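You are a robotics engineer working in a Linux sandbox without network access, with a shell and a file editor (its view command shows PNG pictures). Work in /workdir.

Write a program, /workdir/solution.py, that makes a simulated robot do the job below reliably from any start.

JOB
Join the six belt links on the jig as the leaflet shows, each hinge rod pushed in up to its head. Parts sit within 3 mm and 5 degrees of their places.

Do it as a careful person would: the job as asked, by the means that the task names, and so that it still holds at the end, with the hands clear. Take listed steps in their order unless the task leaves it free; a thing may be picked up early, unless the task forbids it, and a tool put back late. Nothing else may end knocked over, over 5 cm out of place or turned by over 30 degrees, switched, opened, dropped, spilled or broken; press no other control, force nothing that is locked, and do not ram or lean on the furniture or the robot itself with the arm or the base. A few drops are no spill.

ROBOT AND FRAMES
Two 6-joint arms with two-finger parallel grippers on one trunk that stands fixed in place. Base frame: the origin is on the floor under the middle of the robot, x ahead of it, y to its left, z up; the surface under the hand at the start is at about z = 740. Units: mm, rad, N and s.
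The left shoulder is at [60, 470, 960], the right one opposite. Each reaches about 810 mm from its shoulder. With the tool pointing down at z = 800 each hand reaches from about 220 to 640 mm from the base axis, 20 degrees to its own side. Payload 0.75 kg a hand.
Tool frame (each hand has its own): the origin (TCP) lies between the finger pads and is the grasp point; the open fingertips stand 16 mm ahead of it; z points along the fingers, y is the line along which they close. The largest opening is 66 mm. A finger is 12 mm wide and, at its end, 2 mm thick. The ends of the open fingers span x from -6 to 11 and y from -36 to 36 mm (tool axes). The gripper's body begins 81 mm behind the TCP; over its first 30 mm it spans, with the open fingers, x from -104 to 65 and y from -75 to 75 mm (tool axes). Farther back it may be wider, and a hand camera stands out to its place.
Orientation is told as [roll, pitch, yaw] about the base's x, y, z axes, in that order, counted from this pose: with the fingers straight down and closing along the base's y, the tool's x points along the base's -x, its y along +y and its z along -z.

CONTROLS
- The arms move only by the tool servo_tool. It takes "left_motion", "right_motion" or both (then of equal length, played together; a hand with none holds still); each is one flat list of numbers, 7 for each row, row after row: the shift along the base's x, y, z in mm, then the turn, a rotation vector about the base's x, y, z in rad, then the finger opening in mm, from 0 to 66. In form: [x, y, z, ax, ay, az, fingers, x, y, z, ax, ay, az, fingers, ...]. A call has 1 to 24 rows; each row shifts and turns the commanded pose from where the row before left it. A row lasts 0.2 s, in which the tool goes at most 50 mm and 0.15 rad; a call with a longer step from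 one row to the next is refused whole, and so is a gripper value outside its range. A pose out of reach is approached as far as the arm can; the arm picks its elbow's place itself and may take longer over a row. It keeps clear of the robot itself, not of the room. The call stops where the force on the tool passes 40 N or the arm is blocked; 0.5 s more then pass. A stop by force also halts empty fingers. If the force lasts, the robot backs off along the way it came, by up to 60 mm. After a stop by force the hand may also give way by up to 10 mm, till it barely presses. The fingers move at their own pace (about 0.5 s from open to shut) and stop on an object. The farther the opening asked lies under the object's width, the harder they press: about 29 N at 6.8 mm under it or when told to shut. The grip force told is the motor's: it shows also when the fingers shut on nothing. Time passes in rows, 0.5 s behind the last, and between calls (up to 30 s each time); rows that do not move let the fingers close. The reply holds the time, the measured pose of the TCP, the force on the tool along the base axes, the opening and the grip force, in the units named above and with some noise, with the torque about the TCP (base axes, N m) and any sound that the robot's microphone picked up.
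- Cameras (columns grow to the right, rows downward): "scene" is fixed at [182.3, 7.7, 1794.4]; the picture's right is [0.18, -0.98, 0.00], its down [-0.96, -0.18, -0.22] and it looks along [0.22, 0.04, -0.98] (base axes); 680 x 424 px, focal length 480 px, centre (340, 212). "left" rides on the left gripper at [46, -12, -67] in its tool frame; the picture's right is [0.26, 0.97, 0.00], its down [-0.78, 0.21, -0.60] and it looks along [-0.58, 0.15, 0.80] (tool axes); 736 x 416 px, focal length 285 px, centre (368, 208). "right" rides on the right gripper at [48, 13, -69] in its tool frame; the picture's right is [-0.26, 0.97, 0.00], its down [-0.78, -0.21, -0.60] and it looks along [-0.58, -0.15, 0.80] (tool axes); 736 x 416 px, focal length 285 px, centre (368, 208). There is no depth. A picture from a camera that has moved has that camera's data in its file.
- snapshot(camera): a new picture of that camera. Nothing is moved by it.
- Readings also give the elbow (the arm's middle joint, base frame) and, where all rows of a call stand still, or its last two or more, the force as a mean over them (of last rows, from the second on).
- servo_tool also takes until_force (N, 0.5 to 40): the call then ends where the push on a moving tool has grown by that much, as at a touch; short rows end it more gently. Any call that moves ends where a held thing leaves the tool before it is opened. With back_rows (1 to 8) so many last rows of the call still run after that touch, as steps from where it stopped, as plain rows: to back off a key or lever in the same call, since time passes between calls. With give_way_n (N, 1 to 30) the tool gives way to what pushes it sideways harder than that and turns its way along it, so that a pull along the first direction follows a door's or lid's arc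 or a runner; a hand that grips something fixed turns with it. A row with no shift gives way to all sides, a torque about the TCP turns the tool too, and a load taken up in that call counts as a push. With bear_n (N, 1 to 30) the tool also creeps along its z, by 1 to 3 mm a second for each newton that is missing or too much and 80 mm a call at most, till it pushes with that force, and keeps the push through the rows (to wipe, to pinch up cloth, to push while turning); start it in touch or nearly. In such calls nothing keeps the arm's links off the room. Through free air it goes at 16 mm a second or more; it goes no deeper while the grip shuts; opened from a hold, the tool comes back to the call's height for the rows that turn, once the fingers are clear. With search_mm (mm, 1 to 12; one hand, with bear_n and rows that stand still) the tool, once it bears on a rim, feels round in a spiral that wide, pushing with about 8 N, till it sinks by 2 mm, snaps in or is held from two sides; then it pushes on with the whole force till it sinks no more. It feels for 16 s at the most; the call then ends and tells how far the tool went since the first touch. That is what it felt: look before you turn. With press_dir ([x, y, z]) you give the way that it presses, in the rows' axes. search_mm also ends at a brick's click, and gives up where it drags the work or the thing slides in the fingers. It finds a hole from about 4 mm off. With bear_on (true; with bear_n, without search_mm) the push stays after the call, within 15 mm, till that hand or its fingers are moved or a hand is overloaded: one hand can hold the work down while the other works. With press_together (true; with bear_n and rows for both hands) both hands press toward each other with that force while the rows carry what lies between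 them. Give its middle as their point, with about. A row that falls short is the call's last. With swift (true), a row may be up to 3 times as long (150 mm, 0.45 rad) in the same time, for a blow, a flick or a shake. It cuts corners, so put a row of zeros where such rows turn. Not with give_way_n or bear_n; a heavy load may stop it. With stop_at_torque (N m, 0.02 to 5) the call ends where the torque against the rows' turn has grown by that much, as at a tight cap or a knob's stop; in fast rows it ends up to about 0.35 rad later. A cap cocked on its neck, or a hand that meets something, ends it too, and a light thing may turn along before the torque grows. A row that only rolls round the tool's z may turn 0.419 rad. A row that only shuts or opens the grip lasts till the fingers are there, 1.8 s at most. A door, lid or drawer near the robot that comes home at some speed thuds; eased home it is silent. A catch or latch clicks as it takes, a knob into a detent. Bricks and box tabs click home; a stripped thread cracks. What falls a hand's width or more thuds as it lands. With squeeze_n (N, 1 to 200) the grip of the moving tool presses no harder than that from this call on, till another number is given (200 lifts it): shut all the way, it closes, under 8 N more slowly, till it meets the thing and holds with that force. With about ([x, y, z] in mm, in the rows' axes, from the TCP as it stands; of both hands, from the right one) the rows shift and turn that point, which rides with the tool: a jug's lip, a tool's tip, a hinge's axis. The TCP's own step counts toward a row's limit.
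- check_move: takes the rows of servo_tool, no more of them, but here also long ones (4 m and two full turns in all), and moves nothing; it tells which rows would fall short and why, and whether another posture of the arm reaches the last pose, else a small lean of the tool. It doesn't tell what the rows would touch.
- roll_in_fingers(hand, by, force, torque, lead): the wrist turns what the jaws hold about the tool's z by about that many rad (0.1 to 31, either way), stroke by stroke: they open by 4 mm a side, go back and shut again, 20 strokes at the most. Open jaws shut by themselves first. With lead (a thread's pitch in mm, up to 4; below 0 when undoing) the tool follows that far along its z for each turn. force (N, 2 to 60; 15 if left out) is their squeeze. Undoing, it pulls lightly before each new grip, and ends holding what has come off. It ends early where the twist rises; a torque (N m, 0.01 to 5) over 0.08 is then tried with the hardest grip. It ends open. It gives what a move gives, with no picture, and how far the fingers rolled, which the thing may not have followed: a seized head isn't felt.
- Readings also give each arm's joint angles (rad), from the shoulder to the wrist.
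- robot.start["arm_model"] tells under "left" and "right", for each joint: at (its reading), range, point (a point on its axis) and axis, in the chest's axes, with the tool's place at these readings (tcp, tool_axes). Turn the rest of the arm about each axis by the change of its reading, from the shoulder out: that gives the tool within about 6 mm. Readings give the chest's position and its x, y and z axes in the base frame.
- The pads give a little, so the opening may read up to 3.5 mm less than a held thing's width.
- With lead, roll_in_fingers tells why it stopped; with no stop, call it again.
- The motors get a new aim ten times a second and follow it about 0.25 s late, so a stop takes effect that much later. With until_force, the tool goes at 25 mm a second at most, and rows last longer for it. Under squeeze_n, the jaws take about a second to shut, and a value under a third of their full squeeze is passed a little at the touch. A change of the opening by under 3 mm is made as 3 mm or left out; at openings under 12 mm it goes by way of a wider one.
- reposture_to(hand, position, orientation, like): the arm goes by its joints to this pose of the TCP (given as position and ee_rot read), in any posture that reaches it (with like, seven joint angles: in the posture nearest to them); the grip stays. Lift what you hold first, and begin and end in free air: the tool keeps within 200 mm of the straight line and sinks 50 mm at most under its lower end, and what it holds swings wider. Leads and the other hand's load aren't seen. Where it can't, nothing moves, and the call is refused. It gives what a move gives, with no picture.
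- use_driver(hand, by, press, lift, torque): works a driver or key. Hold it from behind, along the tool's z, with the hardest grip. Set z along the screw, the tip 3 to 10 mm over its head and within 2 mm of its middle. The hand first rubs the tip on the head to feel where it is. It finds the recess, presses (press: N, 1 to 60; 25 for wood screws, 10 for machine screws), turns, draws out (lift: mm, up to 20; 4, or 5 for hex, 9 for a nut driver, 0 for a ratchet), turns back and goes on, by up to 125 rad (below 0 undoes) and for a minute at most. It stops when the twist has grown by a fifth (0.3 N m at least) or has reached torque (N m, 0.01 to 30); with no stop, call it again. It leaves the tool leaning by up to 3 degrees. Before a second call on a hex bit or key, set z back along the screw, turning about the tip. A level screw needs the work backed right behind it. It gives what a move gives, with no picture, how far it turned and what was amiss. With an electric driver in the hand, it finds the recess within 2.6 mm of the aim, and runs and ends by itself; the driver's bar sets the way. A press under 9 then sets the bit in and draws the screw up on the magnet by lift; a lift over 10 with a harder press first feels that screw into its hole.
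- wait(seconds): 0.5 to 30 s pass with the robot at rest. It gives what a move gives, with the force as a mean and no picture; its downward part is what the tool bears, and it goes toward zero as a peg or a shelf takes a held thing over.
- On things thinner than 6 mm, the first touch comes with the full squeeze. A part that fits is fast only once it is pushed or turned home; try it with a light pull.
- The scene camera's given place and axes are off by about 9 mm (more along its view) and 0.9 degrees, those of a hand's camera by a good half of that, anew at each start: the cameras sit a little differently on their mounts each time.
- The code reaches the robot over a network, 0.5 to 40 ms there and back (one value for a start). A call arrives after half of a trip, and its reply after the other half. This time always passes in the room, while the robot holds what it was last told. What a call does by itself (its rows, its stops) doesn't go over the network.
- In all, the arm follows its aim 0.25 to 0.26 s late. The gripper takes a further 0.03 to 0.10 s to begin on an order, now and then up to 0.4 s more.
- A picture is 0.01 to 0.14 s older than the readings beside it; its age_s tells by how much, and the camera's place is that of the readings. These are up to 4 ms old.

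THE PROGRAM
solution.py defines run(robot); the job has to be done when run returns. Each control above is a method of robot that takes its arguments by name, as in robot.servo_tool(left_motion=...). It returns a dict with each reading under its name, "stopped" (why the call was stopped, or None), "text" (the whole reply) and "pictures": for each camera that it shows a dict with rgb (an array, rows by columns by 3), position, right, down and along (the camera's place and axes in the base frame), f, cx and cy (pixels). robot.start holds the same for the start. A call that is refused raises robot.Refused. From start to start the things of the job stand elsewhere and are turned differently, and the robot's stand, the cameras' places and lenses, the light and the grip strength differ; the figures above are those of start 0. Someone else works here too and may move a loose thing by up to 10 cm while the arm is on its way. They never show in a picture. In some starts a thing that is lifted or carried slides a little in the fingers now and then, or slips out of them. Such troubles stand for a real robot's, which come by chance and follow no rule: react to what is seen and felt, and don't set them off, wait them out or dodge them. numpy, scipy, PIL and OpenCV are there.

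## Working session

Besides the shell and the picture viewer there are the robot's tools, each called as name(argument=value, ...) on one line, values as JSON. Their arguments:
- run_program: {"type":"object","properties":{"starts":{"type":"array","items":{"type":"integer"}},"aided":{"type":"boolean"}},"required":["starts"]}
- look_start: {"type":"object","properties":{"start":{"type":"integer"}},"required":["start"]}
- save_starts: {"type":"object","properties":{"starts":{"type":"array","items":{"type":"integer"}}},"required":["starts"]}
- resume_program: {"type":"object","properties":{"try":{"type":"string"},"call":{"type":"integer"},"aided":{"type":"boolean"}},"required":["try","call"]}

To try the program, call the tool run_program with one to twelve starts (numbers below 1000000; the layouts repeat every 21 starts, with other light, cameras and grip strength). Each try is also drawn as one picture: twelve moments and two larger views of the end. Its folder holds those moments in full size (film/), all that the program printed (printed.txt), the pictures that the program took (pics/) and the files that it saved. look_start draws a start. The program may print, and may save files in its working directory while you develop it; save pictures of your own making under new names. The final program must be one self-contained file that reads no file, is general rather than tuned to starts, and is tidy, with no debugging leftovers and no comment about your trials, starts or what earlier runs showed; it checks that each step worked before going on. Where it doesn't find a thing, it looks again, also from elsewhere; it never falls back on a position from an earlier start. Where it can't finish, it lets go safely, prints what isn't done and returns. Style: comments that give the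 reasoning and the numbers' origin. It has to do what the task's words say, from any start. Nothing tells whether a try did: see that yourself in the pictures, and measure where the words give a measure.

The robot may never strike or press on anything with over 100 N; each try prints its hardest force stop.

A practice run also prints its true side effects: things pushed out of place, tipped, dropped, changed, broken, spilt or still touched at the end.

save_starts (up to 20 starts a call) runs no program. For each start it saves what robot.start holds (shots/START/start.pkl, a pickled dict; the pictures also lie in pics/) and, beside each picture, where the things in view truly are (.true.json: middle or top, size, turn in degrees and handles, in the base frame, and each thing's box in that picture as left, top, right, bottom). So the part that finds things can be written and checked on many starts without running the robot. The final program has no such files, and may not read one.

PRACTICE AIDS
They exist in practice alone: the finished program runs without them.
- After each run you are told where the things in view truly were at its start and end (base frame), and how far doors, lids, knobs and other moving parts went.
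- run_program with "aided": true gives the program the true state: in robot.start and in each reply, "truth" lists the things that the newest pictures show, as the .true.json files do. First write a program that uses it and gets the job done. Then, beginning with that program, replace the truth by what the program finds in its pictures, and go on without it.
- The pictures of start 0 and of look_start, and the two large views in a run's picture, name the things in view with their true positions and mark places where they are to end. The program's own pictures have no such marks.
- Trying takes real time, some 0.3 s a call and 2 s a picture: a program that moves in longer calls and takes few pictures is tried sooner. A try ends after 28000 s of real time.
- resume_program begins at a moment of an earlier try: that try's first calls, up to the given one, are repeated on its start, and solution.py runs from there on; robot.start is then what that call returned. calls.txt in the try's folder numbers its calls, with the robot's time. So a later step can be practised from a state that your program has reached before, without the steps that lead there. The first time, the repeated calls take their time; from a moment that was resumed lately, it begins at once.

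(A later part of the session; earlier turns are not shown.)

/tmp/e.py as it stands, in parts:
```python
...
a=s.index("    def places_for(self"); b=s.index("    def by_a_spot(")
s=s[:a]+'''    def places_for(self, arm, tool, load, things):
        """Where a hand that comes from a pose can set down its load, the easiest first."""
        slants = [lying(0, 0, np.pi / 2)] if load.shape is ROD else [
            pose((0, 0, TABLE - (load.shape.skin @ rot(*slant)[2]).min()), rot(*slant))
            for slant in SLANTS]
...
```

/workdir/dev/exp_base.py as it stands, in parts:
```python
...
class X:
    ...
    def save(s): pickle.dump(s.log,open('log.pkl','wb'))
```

run_program(starts=[1050,1058,41,42,43,44,45,46,48,49,50,51])

```text
start 1050: the program ran to its end; ended at 1466 s after 702 calls; force stops 0; side effects: none; picture: runs/030_start1050/film.png
truly, at the start (base frame, mm): blue belt link middle [590.0, 338.0, 754.0], turned -174.0 degrees; white flight link middle [424.0, 423.0, 765.0], turned 11.0 degrees; blue belt link middle [384.0, 58.0, 754.0], turned -138.0 degrees; yellow marker link middle [331.0, 224.0, 754.0], turned -14.0 degrees; white flight link middle [559.0, 129.0, 765.0], turned -48.0 degrees; blue belt link middle [486.0, 294.0, 754.0], turned -145.0 degrees; hinge rod middle [415.0, -193.0, 769.0], turned -103.0 degrees; hinge rod middle [406.0, -232.0, 769.0], turned -103.0 degrees; hinge rod middle [396.0, -271.0, 769.0], turned -103.0 degrees; hinge rod middle [387.0, -310.0, 769.0], turned -103.0 degrees; hinge rod middle [378.0, -349.0, 769.0], turned -103.0 degrees; notched rod rest middle [406.0, -273.0, 755.0], turned -103.0 degrees
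truly, at the end (base frame, mm): blue belt link middle [480.0, -65.0, 799.0], turned 90.0 degrees; white flight link middle [480.0, -15.0, 810.0], turned -90.0 degrees; blue belt link middle [480.0, 85.0, 799.0], turned -90.0 degrees; yellow marker link middle [480.0, 35.0, 799.0], turned -90.0 degrees; white flight link middle [480.0, 135.0, 810.0], turned -90.0 degrees; blue belt link middle [480.0, 185.0, 799.0], turned 90.0 degrees; hinge rod middle [471.0, 60.0, 791.0], turned -90.0 degrees; hinge rod middle [472.0, -40.0, 791.0], turned -90.0 degrees; hinge rod middle [471.0, 10.0, 791.0], turned -90.0 degrees; hinge rod middle [470.0, 160.0, 791.0], turned -90.0 degrees; hinge rod middle [472.0, 110.0, 791.0], turned -90.0 degrees
truly, parts that move: spares box lid flap turns from 90 (shut) to 0 (open) degrees: 0 at the start, 0 to 0 on the way, 0 at the end
Done: the six links are joined, and each rod was seen to be in up to its head.

start 1058: the program ran to its end; ended at 2172 s after 893 calls; force stops 0; side effects: none; picture: runs/030_start1058/film.png
truly, at the start (base frame, mm): blue belt link middle [377.0, -47.0, 754.0], turned 78.0 degrees; white flight link middle [483.0, 267.0, 765.0], turned -169.0 degrees; blue belt link middle [321.0, 470.0, 754.0], turned -150.0 degrees; yellow marker link middle [339.0, 172.0, 754.0], turned 23.0 degrees; white flight link middle [355.0, 306.0, 765.0], turned 115.0 degrees; blue belt link middle [589.0, 313.0, 754.0], turned 161.0 degrees; hinge rod middle [392.0, -251.0, 769.0], turned -72.0 degrees; hinge rod middle [404.0, -289.0, 769.0], turned -72.0 degrees; hinge rod middle [417.0, -327.0, 769.0], turned -72.0 degrees; hinge rod middle [429.0, -365.0, 769.0], turned -72.0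 degrees; hinge rod middle [441.0, -403.0, 769.0], turned -72.0 degrees; notched rod rest middle [426.0, -324.0, 755.0], turned -72.0 degrees; leaflet middle [661.0, -24.0, 873.0], turned -103.0 degrees
truly, at the end (base frame, mm): blue belt link middle [480.0, 35.0, 799.0], turned 91.0 degrees; white flight link middle [480.0, 85.0, 810.0], turned 90.0 degrees; blue belt link middle [480.0, -115.0, 799.0], turned 90.0 degrees; yellow marker link middle [480.0, -15.0, 799.0], turned -89.0 degrees; white flight link middle [480.0, -65.0, 810.0], turned -89.0 degrees; blue belt link middle [480.0, 135.0, 799.0], turned 90.0 degrees; hinge rod middle [472.0, -90.0, 791.0], turned -89.0 degrees; hinge rod middle [472.0, -40.0, 791.0], turned -89.0 degrees; hinge rod middle [471.0, 10.0, 791.0], turned -89.0 degrees; hinge rod middle [472.0, 60.0, 791.0], turned -90.0 degrees
Done: the six links are joined, and each rod was seen to be in up to its head.

start 41: the program ran to its end; ended at 1444 s after 702 calls; force stops 0; side effects: none; picture: runs/030_start41/film.png
truly, at the start (base frame, mm): blue belt link middle [337.0, 311.0, 754.0], turned 89.0 degrees; white flight link middle [417.0, 96.0, 765.0], turned 74.0 degrees; blue belt link middle [514.0, 396.0, 754.0], turned -158.0 degrees; yellow marker link middle [361.0, 474.0, 754.0], turned -20.0 degrees; white flight link middle [442.0, 210.0, 765.0], turned -154.0 degrees; blue belt link middle [715.0, 217.0, 754.0], turned 86.0 degrees; hinge rod middle [398.0, -235.0, 769.0], turned -110.0 degrees; hinge rod middle [385.0, -273.0, 769.0], turned -110.0 degrees; hinge rod middle [371.0, -311.0, 769.0], turned -110.0 degrees; hinge rod middle [357.0, -348.0, 769.0], turned -110.0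 degrees; hinge rod middle [343.0, -386.0, 769.0], turned -110.0 degrees; notched rod rest middle [380.0, -314.0, 755.0], turned -110.0 degrees
truly, at the end (base frame, mm): blue belt link middle [530.0, 35.0, 799.0], turned 90.0 degrees; white flight link middle [530.0, 85.0, 810.0], turned 90.0 degrees; blue belt link middle [530.0, 135.0, 799.0], turned 90.0 degrees; yellow marker link middle [530.0, -15.0, 799.0], turned -90.0 degrees; white flight link middle [530.0, -65.0, 810.0], turned -89.0 degrees; blue belt link middle [530.0, -115.0, 799.0], turned 90.0 degrees; hinge rod middle [522.0, 60.0, 791.0], turned -90.0 degrees; hinge rod middle [522.0, 110.0, 791.0], turned -90.0 degrees; hinge rod middle [521.0, 10.0, 791.0], turned -90.0 degrees; hinge rod middle [522.0, -40.0, 791.0], turned -89.0 degrees; hinge rod middle [521.0, -90.0, 791.0], turned -90.0 degrees
Done: the six links are joined, and each rod was seen to be in up to its head.

start 42: the program ran to its end; ended at 1500 s after 722 calls; force stops 0; side effects: none; picture: runs/030_start42/film.png
truly, at the start (base frame, mm): blue belt link middle [590.0, 338.0, 754.0], turned -174.0 degrees; white flight link middle [424.0, 423.0, 765.0], turned 11.0 degrees; blue belt link middle [384.0, 58.0, 754.0], turned -138.0 degrees; yellow marker link middle [331.0, 224.0, 754.0], turned -14.0 degrees; white flight link middle [559.0, 129.0, 765.0], turned -48.0 degrees; blue belt link middle [486.0, 294.0, 754.0], turned -145.0 degrees; hinge rod middle [415.0, -193.0, 769.0], turned -103.0 degrees; hinge rod middle [406.0, -232.0, 769.0], turned -103.0 degrees; hinge rod middle [396.0, -271.0, 769.0], turned -103.0 degrees; hinge rod middle [387.0, -310.0, 769.0], turned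 -103.0 degrees; hinge rod middle [378.0, -349.0, 769.0], turned -103.0 degrees; notched rod rest middle [406.0, -273.0, 755.0], turned -103.0 degrees; leaflet middle [759.0, 146.0, 873.0], turned -93.0 degrees
truly, at the end (base frame, mm): blue belt link middle [480.0, -64.0, 799.0], turned 90.0 degrees; white flight link middle [480.0, -14.0, 810.0], turned -90.0 degrees; blue belt link middle [480.0, 86.0, 799.0], turned -90.0 degrees; yellow marker link middle [480.0, 36.0, 799.0], turned -90.0 degrees; white flight link middle [480.0, 136.0, 810.0], turned -90.0 degrees; blue belt link middle [480.0, 186.0, 799.0], turned 90.0 degrees; hinge rod middle [471.0, -39.0, 791.0], turned -90.0 degrees; hinge rod middle [472.0, 11.0, 791.0], turned -90.0 degrees; hinge rod middle [472.0, 60.0, 791.0], turned -90.0 degrees; hinge rod middle [472.0, 111.0, 791.0], turned -90.0 degrees; hinge rod middle [472.0, 160.0, 791.0], turned -90.0 degrees
truly, parts that move: spares box lid flap turns from 90 (shut) to 0 (open) degrees: 0 at the start, 0 to 0 on the way, 0 at the end
Trying again: the part isn't where it was
Done: the six links are joined, and each rod was seen to be in up to its head.

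start 43: the program ran to its end; ended at 1635 s after 793 calls; force stops 0; side effects: none; picture: runs/030_start43/film.png
truly, at the start (base frame, mm): blue belt link middle [520.0, 430.0, 754.0], turned 131.0 degrees; white flight link middle [559.0, 37.0, 765.0], turned -114.0 degrees; blue belt link middle [559.0, -65.0, 754.0], turned -94.0 degrees; yellow marker link middle [334.0, 396.0, 754.0], turned 43.0 degrees; white flight link middle [397.0, -15.0, 765.0], turned 159.0 degrees; blue belt link middle [523.0, 211.0, 754.0], turned -78.0 degrees; hinge rod middle [425.0, -278.0, 769.0], turned -122.0 degrees; hinge rod middle [404.0, -312.0, 769.0], turned -122.0 degrees; hinge rod middle [383.0, -346.0, 769.0], turned -122.0 degrees; hinge rod middle [362.0, -380.0, 769.0], turned -122.0 degrees; hinge rod middle [341.0, -414.0, 769.0], turned -122.0 degrees; notched rod rest middle [391.0, -351.0, 755.0], turned -122.0 degrees; leaflet middle [769.0, 92.0, 873.0], turned -92.0 degrees
truly, at the end (base frame, mm): blue belt link middle [480.0, -165.0, 799.0], turned 90.0 degrees; white flight link middle [480.0, 35.0, 810.0], turned -90.0 degrees; blue belt link middle [480.0, -15.0, 799.0], turned -90.0 degrees; yellow marker link middle [480.0, -65.0, 799.0], turned -90.0 degrees; white flight link middle [480.0, -115.0, 810.0], turned 90.0 degrees; blue belt link middle [480.0, 85.0, 799.0], turned -90.0 degrees; hinge rod middle [472.0, 61.0, 791.0], turned -90.0 degrees; hinge rod middle [472.0, 10.0, 791.0], turned -90.0 degrees; hinge rod middle [471.0, -40.0, 791.0], turned -90.0 degrees; hinge rod middle [472.0, -90.0, 791.0], turned -90.0 degrees; hinge rod middle [472.0, -140.0, 791.0], turned -90.0 degrees
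Trying again: the part isn't where it was
Done: the six links are joined, and each rod was seen to be in up to its head.

start 44: the program ran to its end; ended at 1428 s after 669 calls; force stops 0; side effects: none; picture: runs/030_start44/film.png
truly, at the start (base frame, mm): blue belt link middle [359.0, -63.0, 754.0], turned -32.0 degrees; white flight link middle [397.0, 333.0, 765.0], turned 174.0 degrees; blue belt link middle [518.0, 17.0, 754.0], turned -83.0 degrees; yellow marker link middle [359.0, 206.0, 754.0], turned -14.0 degrees; white flight link middle [542.0, 264.0, 765.0], turned 148.0 degrees; blue belt link middle [522.0, 379.0, 754.0], turned 71.0 degrees; hinge rod middle [454.0, -224.0, 769.0], turned -118.0 degrees; hinge rod middle [436.0, -259.0, 769.0], turned -118.0 degrees; hinge rod middle [417.0, -295.0, 769.0], turned -118.0 degrees; hinge rod middle [399.0, -330.0, 769.0], turned -118.0 degrees; hinge rod middle [380.0, -365.0, 769.0], turned -118.0 degrees; notched rod rest middle [426.0, -299.0, 755.0], turned -118.0 degrees; leaflet middle [715.0, 70.0, 873.0], turned -93.0 degrees
truly, at the end (base frame, mm): blue belt link middle [430.0, -115.0, 799.0], turned -90.0 degrees; white flight link middle [430.0, -65.0, 810.0], turned 91.0 degrees; blue belt link middle [430.0, 135.0, 799.0], turned -89.0 degrees; yellow marker link middle [430.0, -15.0, 799.0], turned 90.0 degrees; white flight link middle [430.0, 85.0, 810.0], turned 90.0 degrees; blue belt link middle [430.0, 35.0, 799.0], turned 90.0 degrees; hinge rod middle [422.0, 10.0, 791.0], turned -90.0 degrees; hinge rod middle [421.0, 60.0, 791.0], turned -90.0 degrees; hinge rod middle [422.0, 110.0, 791.0], turned -90.0 degrees; hinge rod middle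 [422.0, -40.0, 791.0], turned -89.0 degrees; hinge rod middle [421.0, -90.0, 791.0], turned -90.0 degrees
Done: the six links are joined, and each rod was seen to be in up to its head.

start 45: the program ran to its end; ended at 1804 s after 839 calls; force stops 0; side effects: none; picture: runs/030_start45/film.png
truly, at the start (base frame, mm): blue belt link middle [614.0, 142.0, 754.0], turned -156.0 degrees; white flight link middle [374.0, 187.0, 765.0], turned 94.0 degrees; blue belt link middle [351.0, 50.0, 754.0], turned -133.0 degrees; yellow marker link middle [338.0, 289.0, 754.0], turned 93.0 degrees; white flight link middle [524.0, 330.0, 765.0], turned -167.0 degrees; blue belt link middle [632.0, 263.0, 754.0], turned -174.0 degrees; hinge rod middle [402.0, -270.0, 769.0], turned -69.0 degrees; hinge rod middle [416.0, -308.0, 769.0], turned -69.0 degrees; hinge rod middle [431.0, -345.0, 769.0], turned -69.0 degrees; hinge rod middle [445.0, -382.0, 769.0], turned -69.0 degrees; hinge rod middle [459.0, -420.0, 769.0], turned -69.0 degrees; notched rod rest middle [439.0, -342.0, 755.0], turned -69.0 degrees
truly, at the end (base frame, mm): blue belt link middle [530.0, 85.0, 799.0], turned -89.0 degrees; white flight link middle [530.0, 35.0, 810.0], turned 91.0 degrees; blue belt link middle [530.0, -15.0, 799.0], turned 91.0 degrees; yellow marker link middle [530.0, -65.0, 799.0], turned 91.0 degrees; white flight link middle [530.0, -115.0, 810.0], turned -89.0 degrees; blue belt link middle [530.0, -165.0, 799.0], turned -90.0 degrees; hinge rod middle [522.0, -40.0, 791.0], turned -89.0 degrees; hinge rod middle [522.0, -140.0, 791.0], turned -90.0 degrees; hinge rod middle [522.0, -90.0, 791.0], turned -89.0 degrees; hinge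 rod middle [522.0, 10.0, 791.0], turned -89.0 degrees; hinge rod middle [522.0, 60.0, 791.0], turned -89.0 degrees
Done: the six links are joined, and each rod was seen to be in up to its head.

start 46: the program ran to its end; ended at 1576 s after 725 calls; force stops 0; side effects: none; picture: runs/030_start46/film.png
truly, at the start (base frame, mm): blue belt link middle [288.0, 126.0, 754.0], turned 173.0 degrees; white flight link middle [397.0, 556.0, 765.0], turned -107.0 degrees; blue belt link middle [449.0, 346.0, 754.0], turned -43.0 degrees; yellow marker link middle [280.0, 392.0, 754.0], turned -34.0 degrees; white flight link middle [534.0, 150.0, 765.0], turned 161.0 degrees; blue belt link middle [590.0, 341.0, 754.0], turned -107.0 degrees; hinge rod middle [318.0, -109.0, 769.0], turned -56.0 degrees; hinge rod middle [341.0, -142.0, 769.0], turned -56.0 degrees; hinge rod middle [364.0, -175.0, 769.0], turned -56.0 degrees; hinge rod middle [386.0, -208.0, 769.0], turned -56.0 degrees; hinge rod middle [409.0, -241.0, 769.0], turned -56.0 degrees; notched rod rest middle [372.0, -170.0, 755.0], turned -56.0 degrees; leaflet middle [701.0, 36.0, 873.0], turned -89.0 degrees
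truly, at the end (base frame, mm): blue belt link middle [430.0, 185.0, 799.0], turned 91.0 degrees; white flight link middle [430.0, -15.0, 810.0], turned 90.0 degrees; blue belt link middle [430.0, 85.0, 799.0], turned -90.0 degrees; yellow marker link middle [430.0, 35.0, 799.0], turned -90.0 degrees; white flight link middle [430.0, 135.0, 810.0], turned -89.0 degrees; blue belt link middle [430.0, -65.0, 799.0], turned 90.0 degrees; hinge rod middle [422.0, -40.0, 791.0], turned -90.0 degrees; hinge rod middle [422.0, 10.0, 791.0], turned -90.0 degrees; hinge rod middle [420.0, 60.0, 791.0], turned -90.0 degrees; hinge rod middle [422.0, 110.0, 791.0], turned -90.0 degrees; hinge rod middle [422.0, 160.0, 791.0], turned -89.0 degrees
Done: the six links are joined, and each rod was seen to be in up to its head.

start 48: the program ran to its end; ended at 1921 s after 847 calls; force stops 0; side effects: none; picture: runs/030_start48/film.png
truly, at the start (base frame, mm): blue belt link middle [360.0, 200.0, 754.0], turned 78.0 degrees; white flight link middle [546.0, 243.0, 765.0], turned -9.0 degrees; blue belt link middle [665.0, 329.0, 754.0], turned 25.0 degrees; yellow marker link middle [527.0, 541.0, 754.0], turned -16.0 degrees; white flight link middle [369.0, 427.0, 765.0], turned 37.0 degrees; blue belt link middle [654.0, 444.0, 754.0], turned -3.0 degrees; hinge rod middle [339.0, -44.0, 769.0], turned -81.0 degrees; hinge rod middle [345.0, -84.0, 769.0], turned -81.0 degrees; hinge rod middle [351.0, -123.0, 769.0], turned -81.0 degrees; hinge rod middle [357.0, -163.0, 769.0], turned -81.0 degrees; hinge rod middle [363.0, -202.0, 769.0], turned -81.0 degrees; notched rod rest middle [360.0, -122.0, 755.0], turned -81.0 degrees; leaflet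 middle [758.0, 18.0, 873.0], turned -76.0 degrees
truly, at the end (base frame, mm): blue belt link middle [480.0, 235.0, 799.0], turned -90.0 degrees; white flight link middle [480.0, 186.0, 810.0], turned 90.0 degrees; blue belt link middle [480.0, 136.0, 799.0], turned 90.0 degrees; yellow marker link middle [480.0, 86.0, 799.0], turned -90.0 degrees; white flight link middle [480.0, 36.0, 810.0], turned -90.0 degrees; blue belt link middle [480.0, -15.0, 799.0], turned 90.0 degrees; hinge rod middle [471.0, 10.0, 791.0], turned -90.0 degrees; hinge rod middle [471.0, 61.0, 791.0], turned -90.0 degrees; hinge rod middle [471.0, 110.0, 791.0], turned -90.0 degrees; hinge rod middle [471.0, 160.0, 791.0], turned -90.0 degrees
truly, parts that move: spares box lid flap turns from 90 (shut) to 0 (open) degrees: 0 at the start, 0 to 0 on the way, 0 at the end
Trying again: the part isn't where it was
Done: the six links are joined, and each rod was seen to be in up to its head.

start 49: the program ran to its end; ended at 1710 s after 794 calls; force stops 0; side effects: none; picture: runs/030_start49/film.png
truly, at the start (base frame, mm): blue belt link middle [627.0, 282.0, 754.0], turned 41.0 degrees; white flight link middle [659.0, 72.0, 765.0], turned 147.0 degrees; blue belt link middle [406.0, 12.0, 754.0], turned 125.0 degrees; yellow marker link middle [455.0, 141.0, 754.0], turned -51.0 degrees; white flight link middle [641.0, -188.0, 765.0], turned -32.0 degrees; blue belt link middle [514.0, 317.0, 754.0], turned 7.0 degrees; hinge rod middle [344.0, -288.0, 769.0], turned -54.0 degrees; hinge rod middle [367.0, -320.0, 769.0], turned -54.0 degrees; hinge rod middle [391.0, -352.0, 769.0], turned -54.0 degrees; hinge rod middle [414.0, -385.0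, 769.0], turned -54.0 degrees; hinge rod middle [438.0, -417.0, 769.0], turned -54.0 degrees; notched rod rest middle [398.0, -347.0, 755.0], turned -54.0 degrees
truly, at the end (base frame, mm): blue belt link middle [530.0, -215.0, 799.0], turned 90.0 degrees; white flight link middle [530.0, -165.0, 810.0], turned -89.0 degrees; blue belt link middle [530.0, 35.0, 799.0], turned 90.0 degrees; yellow marker link middle [530.0, -115.0, 799.0], turned -89.0 degrees; white flight link middle [530.0, -15.0, 810.0], turned -90.0 degrees; blue belt link middle [530.0, -65.0, 799.0], turned -89.0 degrees; hinge rod middle [522.0, -140.0, 791.0], turned -89.0 degrees; hinge rod middle [522.0, -190.0, 791.0], turned -90.0 degrees; hinge rod middle [522.0, -90.0, 791.0], turned -89.0 degrees; hinge rod middle [522.0, -40.0, 791.0], turned -89.0 degrees; hinge rod middle [522.0, 10.0, 791.0], turned -90.0 degrees
Trying again: the part isn't where it was
Done: the six links are joined, and each rod was seen to be in up to its head.

start 50: the program ran to its end; ended at 1805 s after 802 calls; force stops 0; side effects: none; picture: runs/030_start50/film.png
truly, at the start (base frame, mm): blue belt link middle [377.0, -47.0, 754.0], turned 78.0 degrees; white flight link middle [483.0, 267.0, 765.0], turned -169.0 degrees; blue belt link middle [321.0, 470.0, 754.0], turned -150.0 degrees; yellow marker link middle [339.0, 172.0, 754.0], turned 23.0 degrees; white flight link middle [355.0, 306.0, 765.0], turned 115.0 degrees; blue belt link middle [589.0, 313.0, 754.0], turned 161.0 degrees; hinge rod middle [392.0, -251.0, 769.0], turned -72.0 degrees; hinge rod middle [404.0, -289.0, 769.0], turned -72.0 degrees; hinge rod middle [417.0, -327.0, 769.0],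 turned -72.0 degrees; hinge rod middle [429.0, -365.0, 769.0], turned -72.0 degrees; hinge rod middle [441.0, -403.0, 769.0], turned -72.0 degrees; leaflet middle [661.0, -24.0, 873.0], turned -103.0 degrees; notched rod rest middle [426.0, -324.0, 755.0], turned -72.0 degrees
truly, at the end (base frame, mm): blue belt link middle [480.0, 35.0, 799.0], turned 91.0 degrees; white flight link middle [480.0, 85.0, 810.0], turned -89.0 degrees; blue belt link middle [480.0, -115.0, 799.0], turned 90.0 degrees; yellow marker link middle [480.0, -15.0, 799.0], turned -90.0 degrees; white flight link middle [480.0, -65.0, 810.0], turned -89.0 degrees; blue belt link middle [480.0, 135.0, 799.0], turned 91.0 degrees; hinge rod middle [472.0, 110.0, 791.0], turned -89.0 degrees; hinge rod middle [472.0, 60.0, 791.0], turned -89.0 degrees; hinge rod middle [472.0, -90.0, 791.0], turned -90.0 degrees; hinge rod middle [472.0, 10.0, 791.0], turned -89.0 degrees; hinge rod middle [472.0, -40.0, 791.0], turned -89.0 degrees
Trying again: the part isn't where it was
Done: the six links are joined, and each rod was seen to be in up to its head.

start 51: the program ran to its end; ended at 1394 s after 665 calls; force stops 0; side effects: none; picture: runs/030_start51/film.png
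truly, at the start (base frame, mm): blue belt link middle [388.0, 367.0, 754.0], turned -25.0 degrees; white flight link middle [410.0, 561.0, 765.0], turned -98.0 degrees; blue belt link middle [569.0, 363.0, 754.0], turned -38.0 degrees; yellow marker link middle [293.0, 563.0, 754.0], turned 78.0 degrees; white flight link middle [330.0, 161.0, 765.0], turned -28.0 degrees; blue belt link middle [616.0, 611.0, 754.0], turned 37.0 degrees; hinge rod middle [343.0, 26.0, 769.0], turned -61.0 degrees; hinge rod middle [362.0, -10.0, 769.0], turned -61.0 degrees; hinge rod middle [381.0, -45.0, 769.0], turned -61.0 degrees; hinge rod middle [400.0, -80.0, 769.0], turned -61.0 degrees; hinge rod middle [419.0, -115.0, 769.0], turned -61.0 degrees; notched rod rest middle [389.0, -40.0, 755.0], turned -61.0 degrees
truly, at the end (base frame, mm): blue belt link middle [480.0, 185.0, 799.0], turned 91.0 degrees; white flight link middle [480.0, 85.0, 810.0], turned 90.0 degrees; blue belt link middle [480.0, 285.0, 799.0], turned -89.0 degrees; yellow marker link middle [480.0, 135.0, 799.0], turned -90.0 degrees; white flight link middle [480.0, 235.0, 810.0], turned -90.0 degrees; blue belt link middle [480.0, 35.0, 799.0], turned 90.0 degrees; hinge rod middle [471.0, 260.0, 791.0], turned -90.0 degrees; hinge rod middle [472.0, 210.0, 791.0], turned -90.0 degrees; hinge rod middle [472.0, 160.0, 791.0], turned -89.0 degrees; hinge rod middle [472.0, 110.0, 791.0], turned -90.0 degrees; hinge rod middle [472.0, 60.0, 791.0], turned -90.0 degrees
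truly, parts that move: spares box lid flap turns from 90 (shut) to 0 (open) degrees: 0 at the start, 0 to 0 on the way, 0 at the end
Done: the six links are joined, and each rod was seen to be in up to its head.
```

```bash
cd /workdir && for s in 1050 1058 41 42 43 44 45 46 48 49 50 51; do echo == $s; grep "MISHAP\|END\|STOPPED\|TEXT" runs/030_start$s/log.txt | cut -c1-220; done; ls runs/030_start48/film; grep "check_hinge" runs/030_start48/log.txt | tail -8
```

```text
== 1050
[702|1466] END real 2220 cpu 159 pics 146
== 1058
[893|2172] END real 2853 cpu 189 pics 187
== 41
[702|1444] END real 2145 cpu 145 pics 136
== 42
[46|138] MISHAP the part isn't where it was ['work', 'move_a_link', 'take', 'take', 'look_closely']
[722|1500] END real 2302 cpu 160 pics 143
== 43
[342|777] MISHAP the part isn't where it was ['work', 'move_a_link', 'take', 'take', 'look_closely']
[793|1635] END real 2355 cpu 192 pics 167
== 44
[669|1428] END real 2071 cpu 150 pics 136
== 45
[839|1804] END real 2530 cpu 177 pics 166
== 46
[725|1576] END real 2247 cpu 155 pics 151
== 48
[301|772] MISHAP the part isn't where it was ['work', 'move_a_link', 'take', 'take', 'look_closely']
[847|1921] END real 2740 cpu 184 pics 193
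== 49
[184|430] MISHAP the part isn't where it was ['work', 'move_a_link', 'take', 'take', 'look_closely']
[794|1710] END real 2445 cpu 181 pics 159
== 50
[86|222] MISHAP the part isn't where it was ['work', 'move_a_link', 'take', 'take', 'look_closely']
[802|1805] END real 2571 cpu 192 pics 165
== 51
[665|1394] END real 2004 cpu 144 pics 140
00_0s.png
01_105s.png
02_250s.png
03_616s.png
04_750s.png
05_944s.png
06_1117s.png
07_1270s.png
08_1365s.png
09_1592s.png
10_1781s.png
11_1921s.png
[776|1752]     fit247 check_hinge sc 0.31 n 87 mv [ 0.1 -1.6  0.2][-1.4  0.   0.9]
[840|1891]     fit263 check_hinge sc 0.79 n 32 mv [-0.1  0.4 -0.1][ 0.4  0.  -0.1]
[840|1891]     fit264 check_hinge sc 0.49 n 28 mv [-0.  -2.5 -0.1][ 0.3 -0.  -0.1]
[840|1891]     fit265 check_hinge sc 0.43 n 27 mv [-0.1  5.3 -0.1][ 0.4  0.  -0.3]
[840|1891]     fit266 check_hinge sc 0.40 n 50 mv [-0.  -1.3 -0.1][ 0.2 -0.  -0.1]
[840|1891]     fit267 check_hinge sc 0.36 n 67 mv [-0.1  1.6 -0.1][ 0.8 -0.  -0.7]
[840|1891]     fit268 check_hinge sc 0.38 n 76 mv [-0.   4.6 -0.1][-0.5 -0.   0.1]
[840|1891]     fit269 check_hinge sc 0.34 n 88 mv [-0.1  5.7 -0.1][-0.5 -0.   0.2]
```

View /workdir/runs/030_start48/film.png

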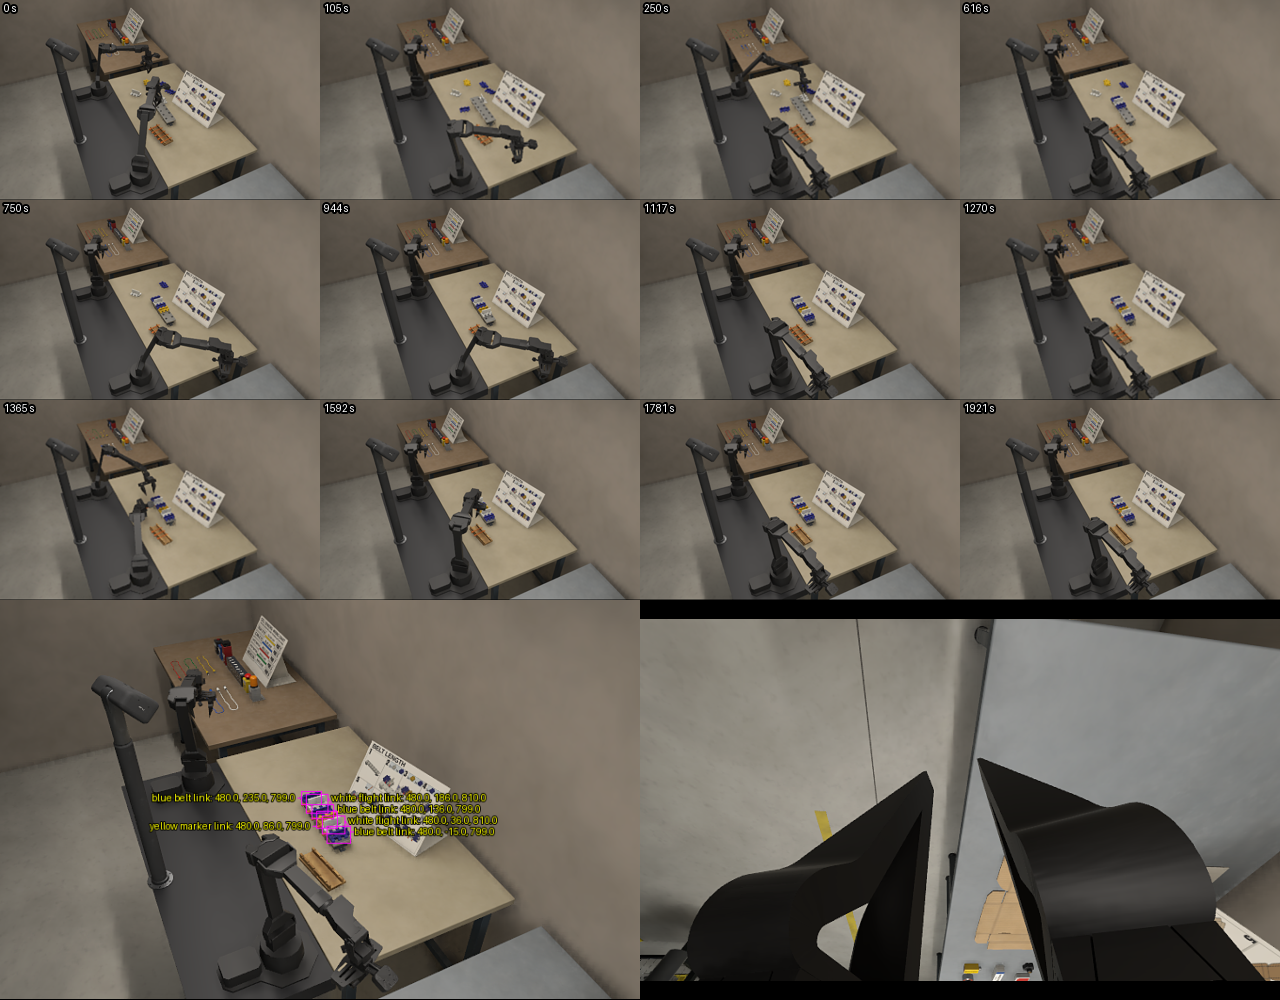

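View /workdir/runs/030_start1058/film.png

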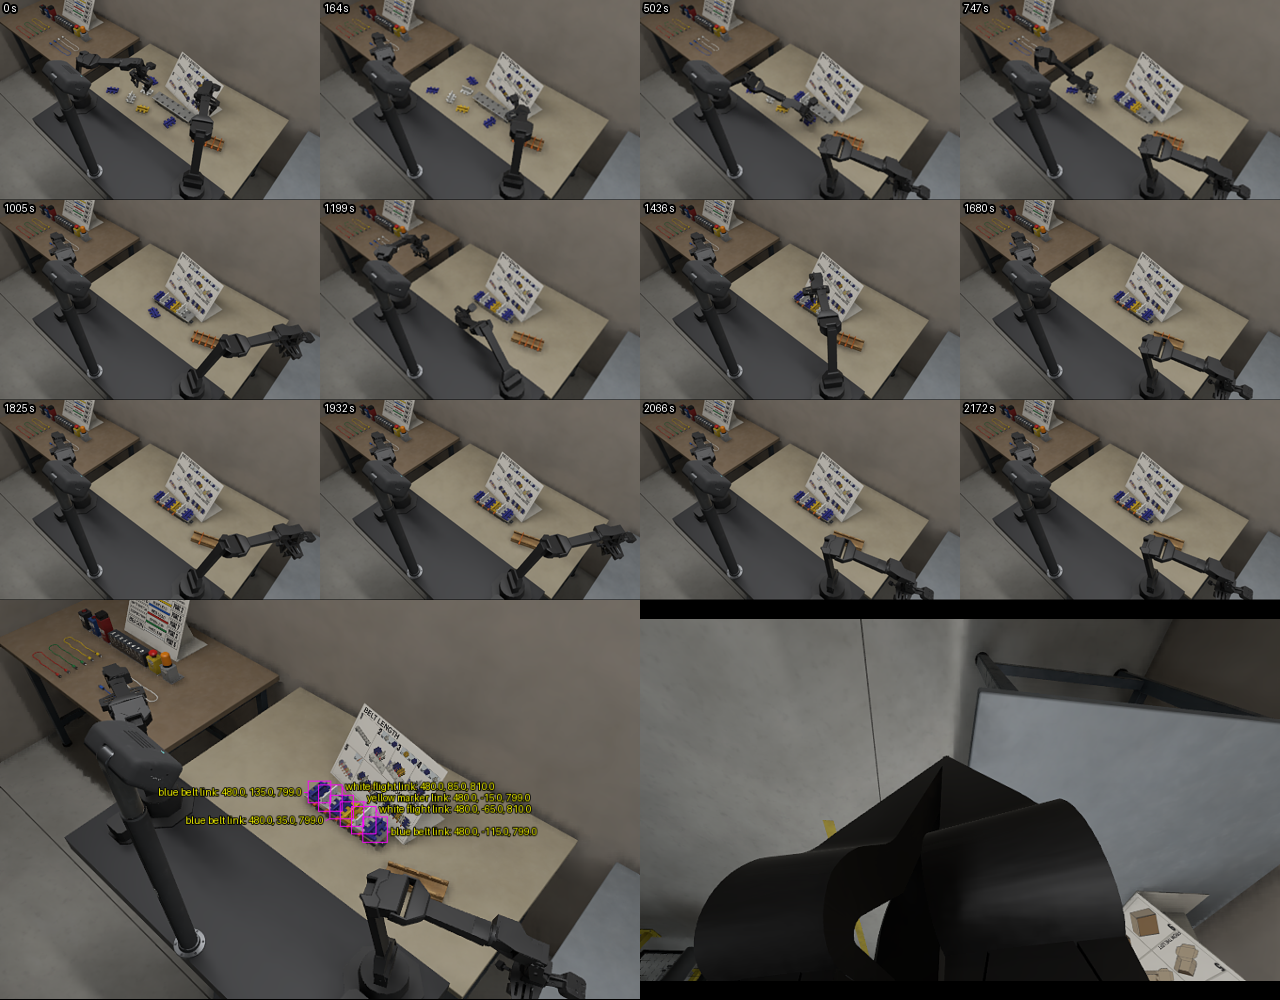

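```bash
cd /workdir && cat > dev/lastview.py <<'E'
import sys,glob
from PIL import Image,ImageDraw
run=sys.argv[1]; ims=[]
for s in sys.argv[2:]:
    ps=[p for p in sorted(glob.glob(f'runs/{run}_start{s}/pics/*.png')) if 'scene' not in p]
    im=Image.open(ps[-1]).convert('RGB').rotate(180); ImageDraw.Draw(im).text((3,3),f'{s} {ps[-1][-14:]}',fill='magenta'); ims.append(im)
W=Image.new('RGB',(736*2,416*((len(ims)+1)//2)))
for k,im in enumerate(ims): W.paste(im,(736*(k%2),416*(k//2)))
W.save('my/a.png')
E
python dev/lastview.py 030 48 1058
```

```text
(no output)
```

View /workdir/my/a.png

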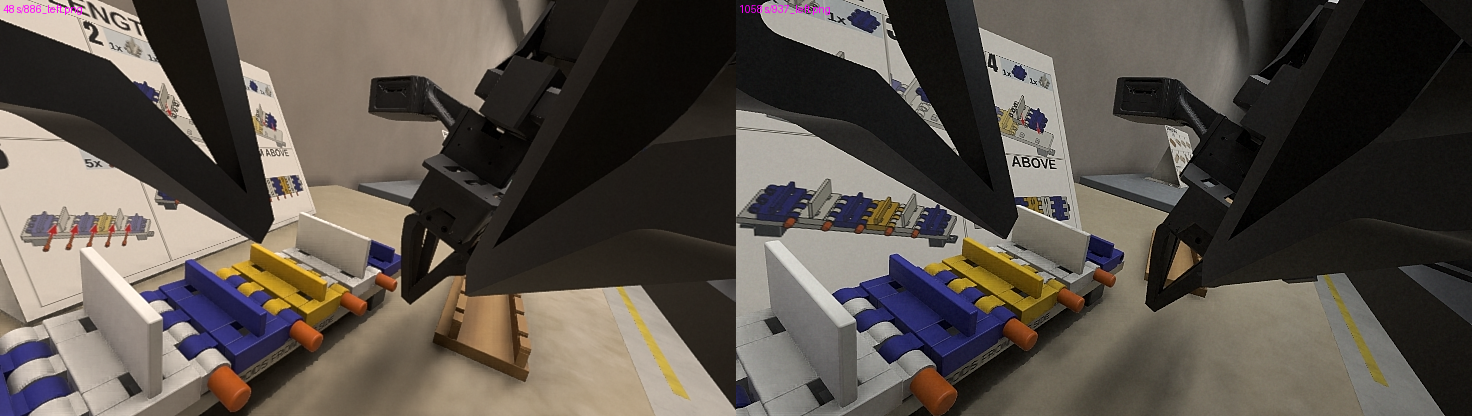

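```bash
cd /workdir && cat > /tmp/v.py <<'E'
import glob
from PIL import Image,ImageDraw
ims=[]
for s in (48,1058):
    ps=sorted(glob.glob(f'runs/030_start{s}/pics/*_right.png'))
    for p in (ps[-5],ps[-4]):
        im=Image.open(p).convert('RGB').rotate(180); ImageDraw.Draw(im).text((3,3),f'{s} {p[-14:]}',fill='magenta'); ims.append(im)
    p=sorted(glob.glob(f'runs/030_start{s}/film/*.png'))[-1]; im=Image.open(p); print(im.size)
W=Image.new('RGB',(736*2,416*2))
for k,im in enumerate(ims): W.paste(im,(736*(k%2),416*(k//2)))
W.save('my/a.png')
E
python /tmp/v.py
```

```text
(640, 400)
(640, 400)
```

View /workdir/my/a.png

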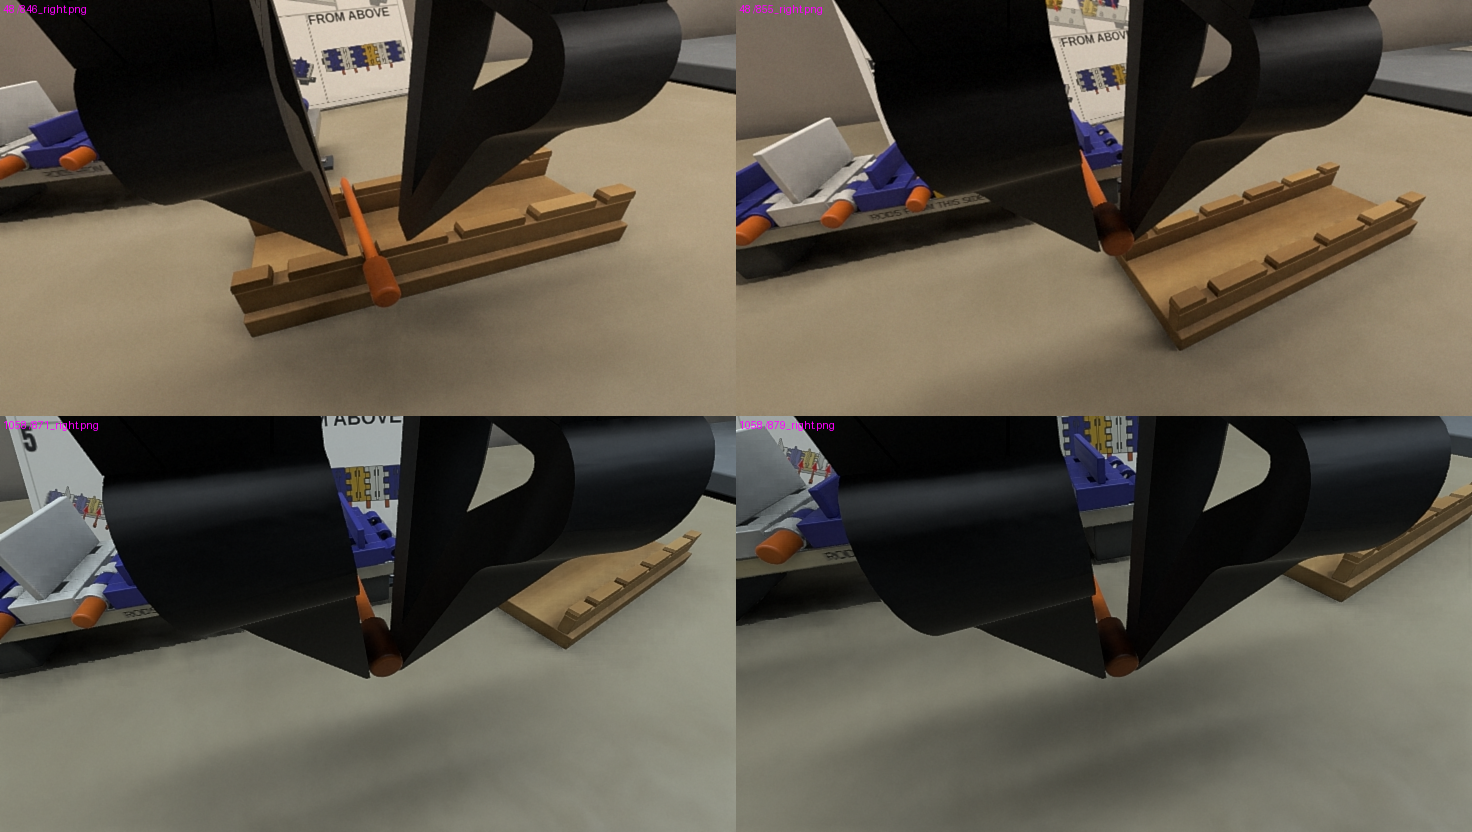

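```bash
cd /workdir && for s in 42 43 48 49 50; do echo == $s; n=$(grep -n MISHAP runs/030_start$s/log.txt | head -1 | cut -d: -f1); sed -n "$((n-4)),$((n+12))p" runs/030_start$s/log.txt | grep -v "learn\|approach\|grip" | cut -c1-200; done
```

```text
== 42
[37|101]     fit26 merit sc 0.72 n 576 mv [-0.1  0.  -0. ][-0.  0.  0.]
[41|115] SURVEY belt 0 hinged [] links [('b', 471, 306), ('b', 576, 348), ('b', 366, 72), ('y', 316, 238), ('w', 411, 436), ('w', 542, 140)] rods 5 spotted 0
[41|115] TAKE white left cost 4.1 at [542.3 140.3 740. ] lean 20 tip [ 0.   0.  34.7] w 28.0 slide [20.  -0.3  0. ] way [-0. -0. -1.]
[46|138]     fit27 look_closely sc 0.28 n 295 mv [28.5 -1.7  0.6][-0.2 -0.2 -0.2]
[46|138] MISHAP the part isn't where it was ['work', 'move_a_link', 'take', 'take', 'look_closely']
[53|155] SURVEY belt 0 hinged [] links [('b', 471, 306), ('b', 576, 348), ('b', 366, 72), ('y', 316, 238), ('w', 569, 80), ('w', 411, 436)] rods 5 spotted 0
[58|174]     fit28 fitted sc 0.71 n 191 mv [-0.5  1.1  0.4][ 0.6  0.6 -0. ]
[58|174]     fit29 strays white views 1 starts 1 cpu 0 [570.7  79.5 741. ] tilt 1 hd 46
[61|187] TAKE white left cost 4.2 at [571.2  79.  740. ] lean 20 tip [-27.   35.4   4.7] w 22.0 slide [0. 0. 0.] way [-0. -0. -1.]
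[66|204]     fit30 look_closely sc 0.80 n 277 mv [-0.9  0.5  0.7][ 0.9 -1.2 -0.2]
[70|210]     fit31 look_closely sc 0.76 n 250 mv [0.3 0.4 0. ][ 0.2 -0.9  0.2]
[70|210]     fit32 look_closely sc 0.76 n 527 mv [ 0.1 -0.2 -0.1][ 0.2 -0.1  0. ]
[77|219]     fit33 check_link_in_hand sc 0.76 n 131 mv [-0.8  0.2  2.3][ 0.1  0.3 -0.3]
[80|223]     fit34 check_link_in_hand sc 0.79 n 149 mv [0.5 0.1 2.1][-0.6  3.5  0.3]
== 43
[334|746]     fit105 seat_link sc 0.79 n 295 mv [-0.4 -0.5  0.2][-0.7  0.   0. ]
[338|760] SURVEY belt 5 hinged [] links [('b', 523, 437)] rods 5 spotted 0
[338|760] TAKE blue left cost 0.1 at [523.  437.4 740. ] lean 28 tip [ 0.   8.  20.3] w 22.0 slide [0. 0. 0.] way [-0. -0. -1.]
[342|777]     fit106 look_closely sc 0.44 n 241 mv [22.5  9.6 -0.9][ 0.2 -0.2  0.2]
[342|777] MISHAP the part isn't where it was ['work', 'move_a_link', 'take', 'take', 'look_closely']
[349|796] SURVEY belt 5 hinged [] links [('b', 523, 437)] rods 5 spotted 0
[353|810]     fit107 fitted sc 0.00 n 0 mv [0. 0. 0.][0. 0. 0.]
[353|810]     fit108 fitted sc 0.00 n 0 mv [0. 0. 0.][0. 0. 0.]
[353|810]     fit109 strays blue views 1 starts 1 cpu 0 [524.3 431.8 741.3] tilt 1 hd 41
[355|820] TAKE blue left cost 0.1 at [524.5 431.8 740. ] lean 28 tip [ 0.   8.  20.3] w 22.0 slide [0. 0. 0.] way [-0. -0. -1.]
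[359|835]     fit110 look_closely sc 0.75 n 257 mv [-1.8  1.3 -0. ][-0.1 -0.5  0.2]
[362|839]     fit111 look_closely sc 0.72 n 300 mv [0.3 0.4 0.4][0.1 0.7 0.1]
[362|839]     fit112 look_closely sc 0.67 n 560 mv [-0.1 -0.1  0. ][-0.  -0.7 -0.1]
[374|855]     fit113 check_link_in_hand sc 0.70 n 270 mv [-1.1  0.  -0.4][-0.9  0.1 -0.4]
== 48
[285|710]     fit80 seat_link sc 0.79 n 245 mv [ 0.3  0.5 -0.1][-0.5  0.3 -0.4]
[297|754] SURVEY belt 4 hinged [] links [('b', 633, 407), ('w', 353, 388)] rods 5 spotted 0
[297|754] TAKE white left cost 0.1 at [353.3 387.5 740. ] lean 28 tip [ 0.   8.  35.3] w 22.0 slide [0. 0. 0.] way [-0. -0. -1.]
[301|772]     fit81 look_closely sc 0.11 n 229 mv [-0.8  0.4 -0. ][0.  0.  0.1]
[301|772] MISHAP the part isn't where it was ['work', 'move_a_link', 'take', 'take', 'look_closely']
[315|816] SURVEY belt 4 hinged [] links [('b', 633, 407), ('w', 411, 345)] rods 5 spotted 0
[319|831]     fit82 fitted sc 0.83 n 14 mv [0.7 0.7 1.5][-0.2  0.3 -0. ]
[319|831]     fit83 strays white views 1 starts 1 cpu 0 [410.4 351.8 735.7] tilt 0 hd 126
[321|841] TAKE white left cost 0.1 at [410.8 344.7 740. ] lean 28 tip [ 0.   8.  35.3] w 22.0 slide [0. 0. 0.] way [-0. -0. -1.]
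[325|855]     fit84 look_closely sc 0.79 n 248 mv [ 4.4  3.5 -1.2][-0.2 -0.2 -0.8]
[328|859]     fit85 look_closely sc 0.80 n 286 mv [ 0.3 -0.4  0.3][-0.2 -0.1 -0. ]
[328|859]     fit86 look_closely sc 0.78 n 535 mv [-0.2  0.4 -0.4][0.3 0.  0. ]
[337|871]     fit87 check_link_in_hand sc 0.71 n 308 mv [ 0.8  0.2 -0.6][-0.1  0.4  0.1]
[341|879]     fit88 check_link_in_hand sc 0.74 n 308 mv [ 0.3 -0.1 -0.4][ 0.2 -0.6 -0.1]
== 49
[179|405] SURVEY belt 2 hinged [] links [('b', 625, 267), ('b', 412, -2), ('y', 454, 126), ('w', 603, 136)] rods 5 spotted 0
[179|405] TAKE blue right cost 0.1 at [411.6  -2.4 740. ] lean 28 tip [ 0.   8.  20.3] w 22.0 slide [0. 0. 0.] way [-0. -0. -1.]
[184|430]     fit63 look_closely sc 0.26 n 236 mv [21.  -4.9  0.4][0.2 0.6 1.1]
[184|430] MISHAP the part isn't where it was ['work', 'move_a_link', 'take', 'take', 'look_closely']
[191|450] SURVEY belt 2 hinged [] links [('b', 625, 267), ('b', 420, -70), ('y', 454, 126), ('w', 603, 136)] rods 5 spotted 0
[196|469]     fit64 fitted sc 0.74 n 1008 mv [ 1.   0.6 -0.2][-0.3 -0.2  0.2]
[196|469]     fit65 strays blue views 1 starts 1 cpu 0 [422.5 -73.5 736.1] tilt 1 hd 0
[199|485] TAKE blue right cost 0.1 at [421.5 -71.1 740. ] lean 28 tip [ 0.   8.  20.3] w 22.0 slide [0. 0. 0.] way [-0. -0. -1.]
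[204|505]     fit66 look_closely sc 0.71 n 202 mv [-0.7 -0.  -1.8][ 0.1  0.1 -0. ]
[207|508]     fit67 look_closely sc 0.63 n 301 mv [-0.7  0.   0.7][-0.1 -0.5 -0.2]
[207|508]     fit68 look_closely sc 0.56 n 503 mv [-0.  -0.5  0.3][-0.2  0.1 -0.3]
[214|517]     fit69 check_link_in_hand sc 0.66 n 250 mv [-0.6  0.1 -1.4][-0.3  0.2 -0. ]
== 50
[77|186]     fit38 seat_link sc 0.76 n 267 mv [-0.2  0.3 -0.8][ 0.  -0.2 -0.2]
[81|200] SURVEY belt 1 hinged [] links [('b', 299, 476), ('b', 358, -39), ('y', 320, 179), ('w', 334, 313), ('w', 461, 275)] rods 5 spotted 0
[81|200] TAKE white left cost 0.1 at [461.  275.3 740. ] lean 28 tip [ 0.   8.  35.3] w 22.0 slide [0. 0. 0.] way [-0. -0. -1.]
[86|222]     fit39 look_closely sc 0.14 n 247 mv [17.7  2.6  1.3][-0.2  0.4  1.7]
[86|222] MISHAP the part isn't where it was ['work', 'move_a_link', 'take', 'take', 'look_closely']
[93|239] SURVEY belt 1 hinged [] links [('b', 299, 476), ('b', 358, -39), ('y', 320, 179), ('w', 334, 313), ('w', 511, 263)] rods 5 spotted 0
[97|255]     fit40 fitted sc 0.69 n 229 mv [1.  0.6 1.8][ 0.2 -0.7  0.3]
[97|255]     fit41 strays white views 1 starts 1 cpu 0 [511.3 264.  738.2] tilt 0 hd 95
[99|267] TAKE white left cost 0.1 at [510.3 264.3 740. ] lean 28 tip [ 0.   8.  35.3] w 22.0 slide [0. 0. 0.] way [-0. -0. -1.]
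[103|282]     fit42 look_closely sc 0.78 n 253 mv [ 2.1 -0.4  0.5][0.5 0.1 0.4]
[106|286]     fit43 look_closely sc 0.79 n 303 mv [-0.3 -0.2  0.4][0.3 0.  0. ]
[106|286]     fit44 look_closely sc 0.74 n 558 mv [0.1 0.1 0.1][0.3 0.1 0. ]
[114|297]     fit45 check_link_in_hand sc 0.71 n 305 mv [-1.2  0.   0.1][-0.5 -0.5 -0.1]
[119|305]     fit46 check_link_in_hand sc 0.73 n 301 mv [ 0.2  0.  -0. ][ 0.2 -0.1 -0.1]
```

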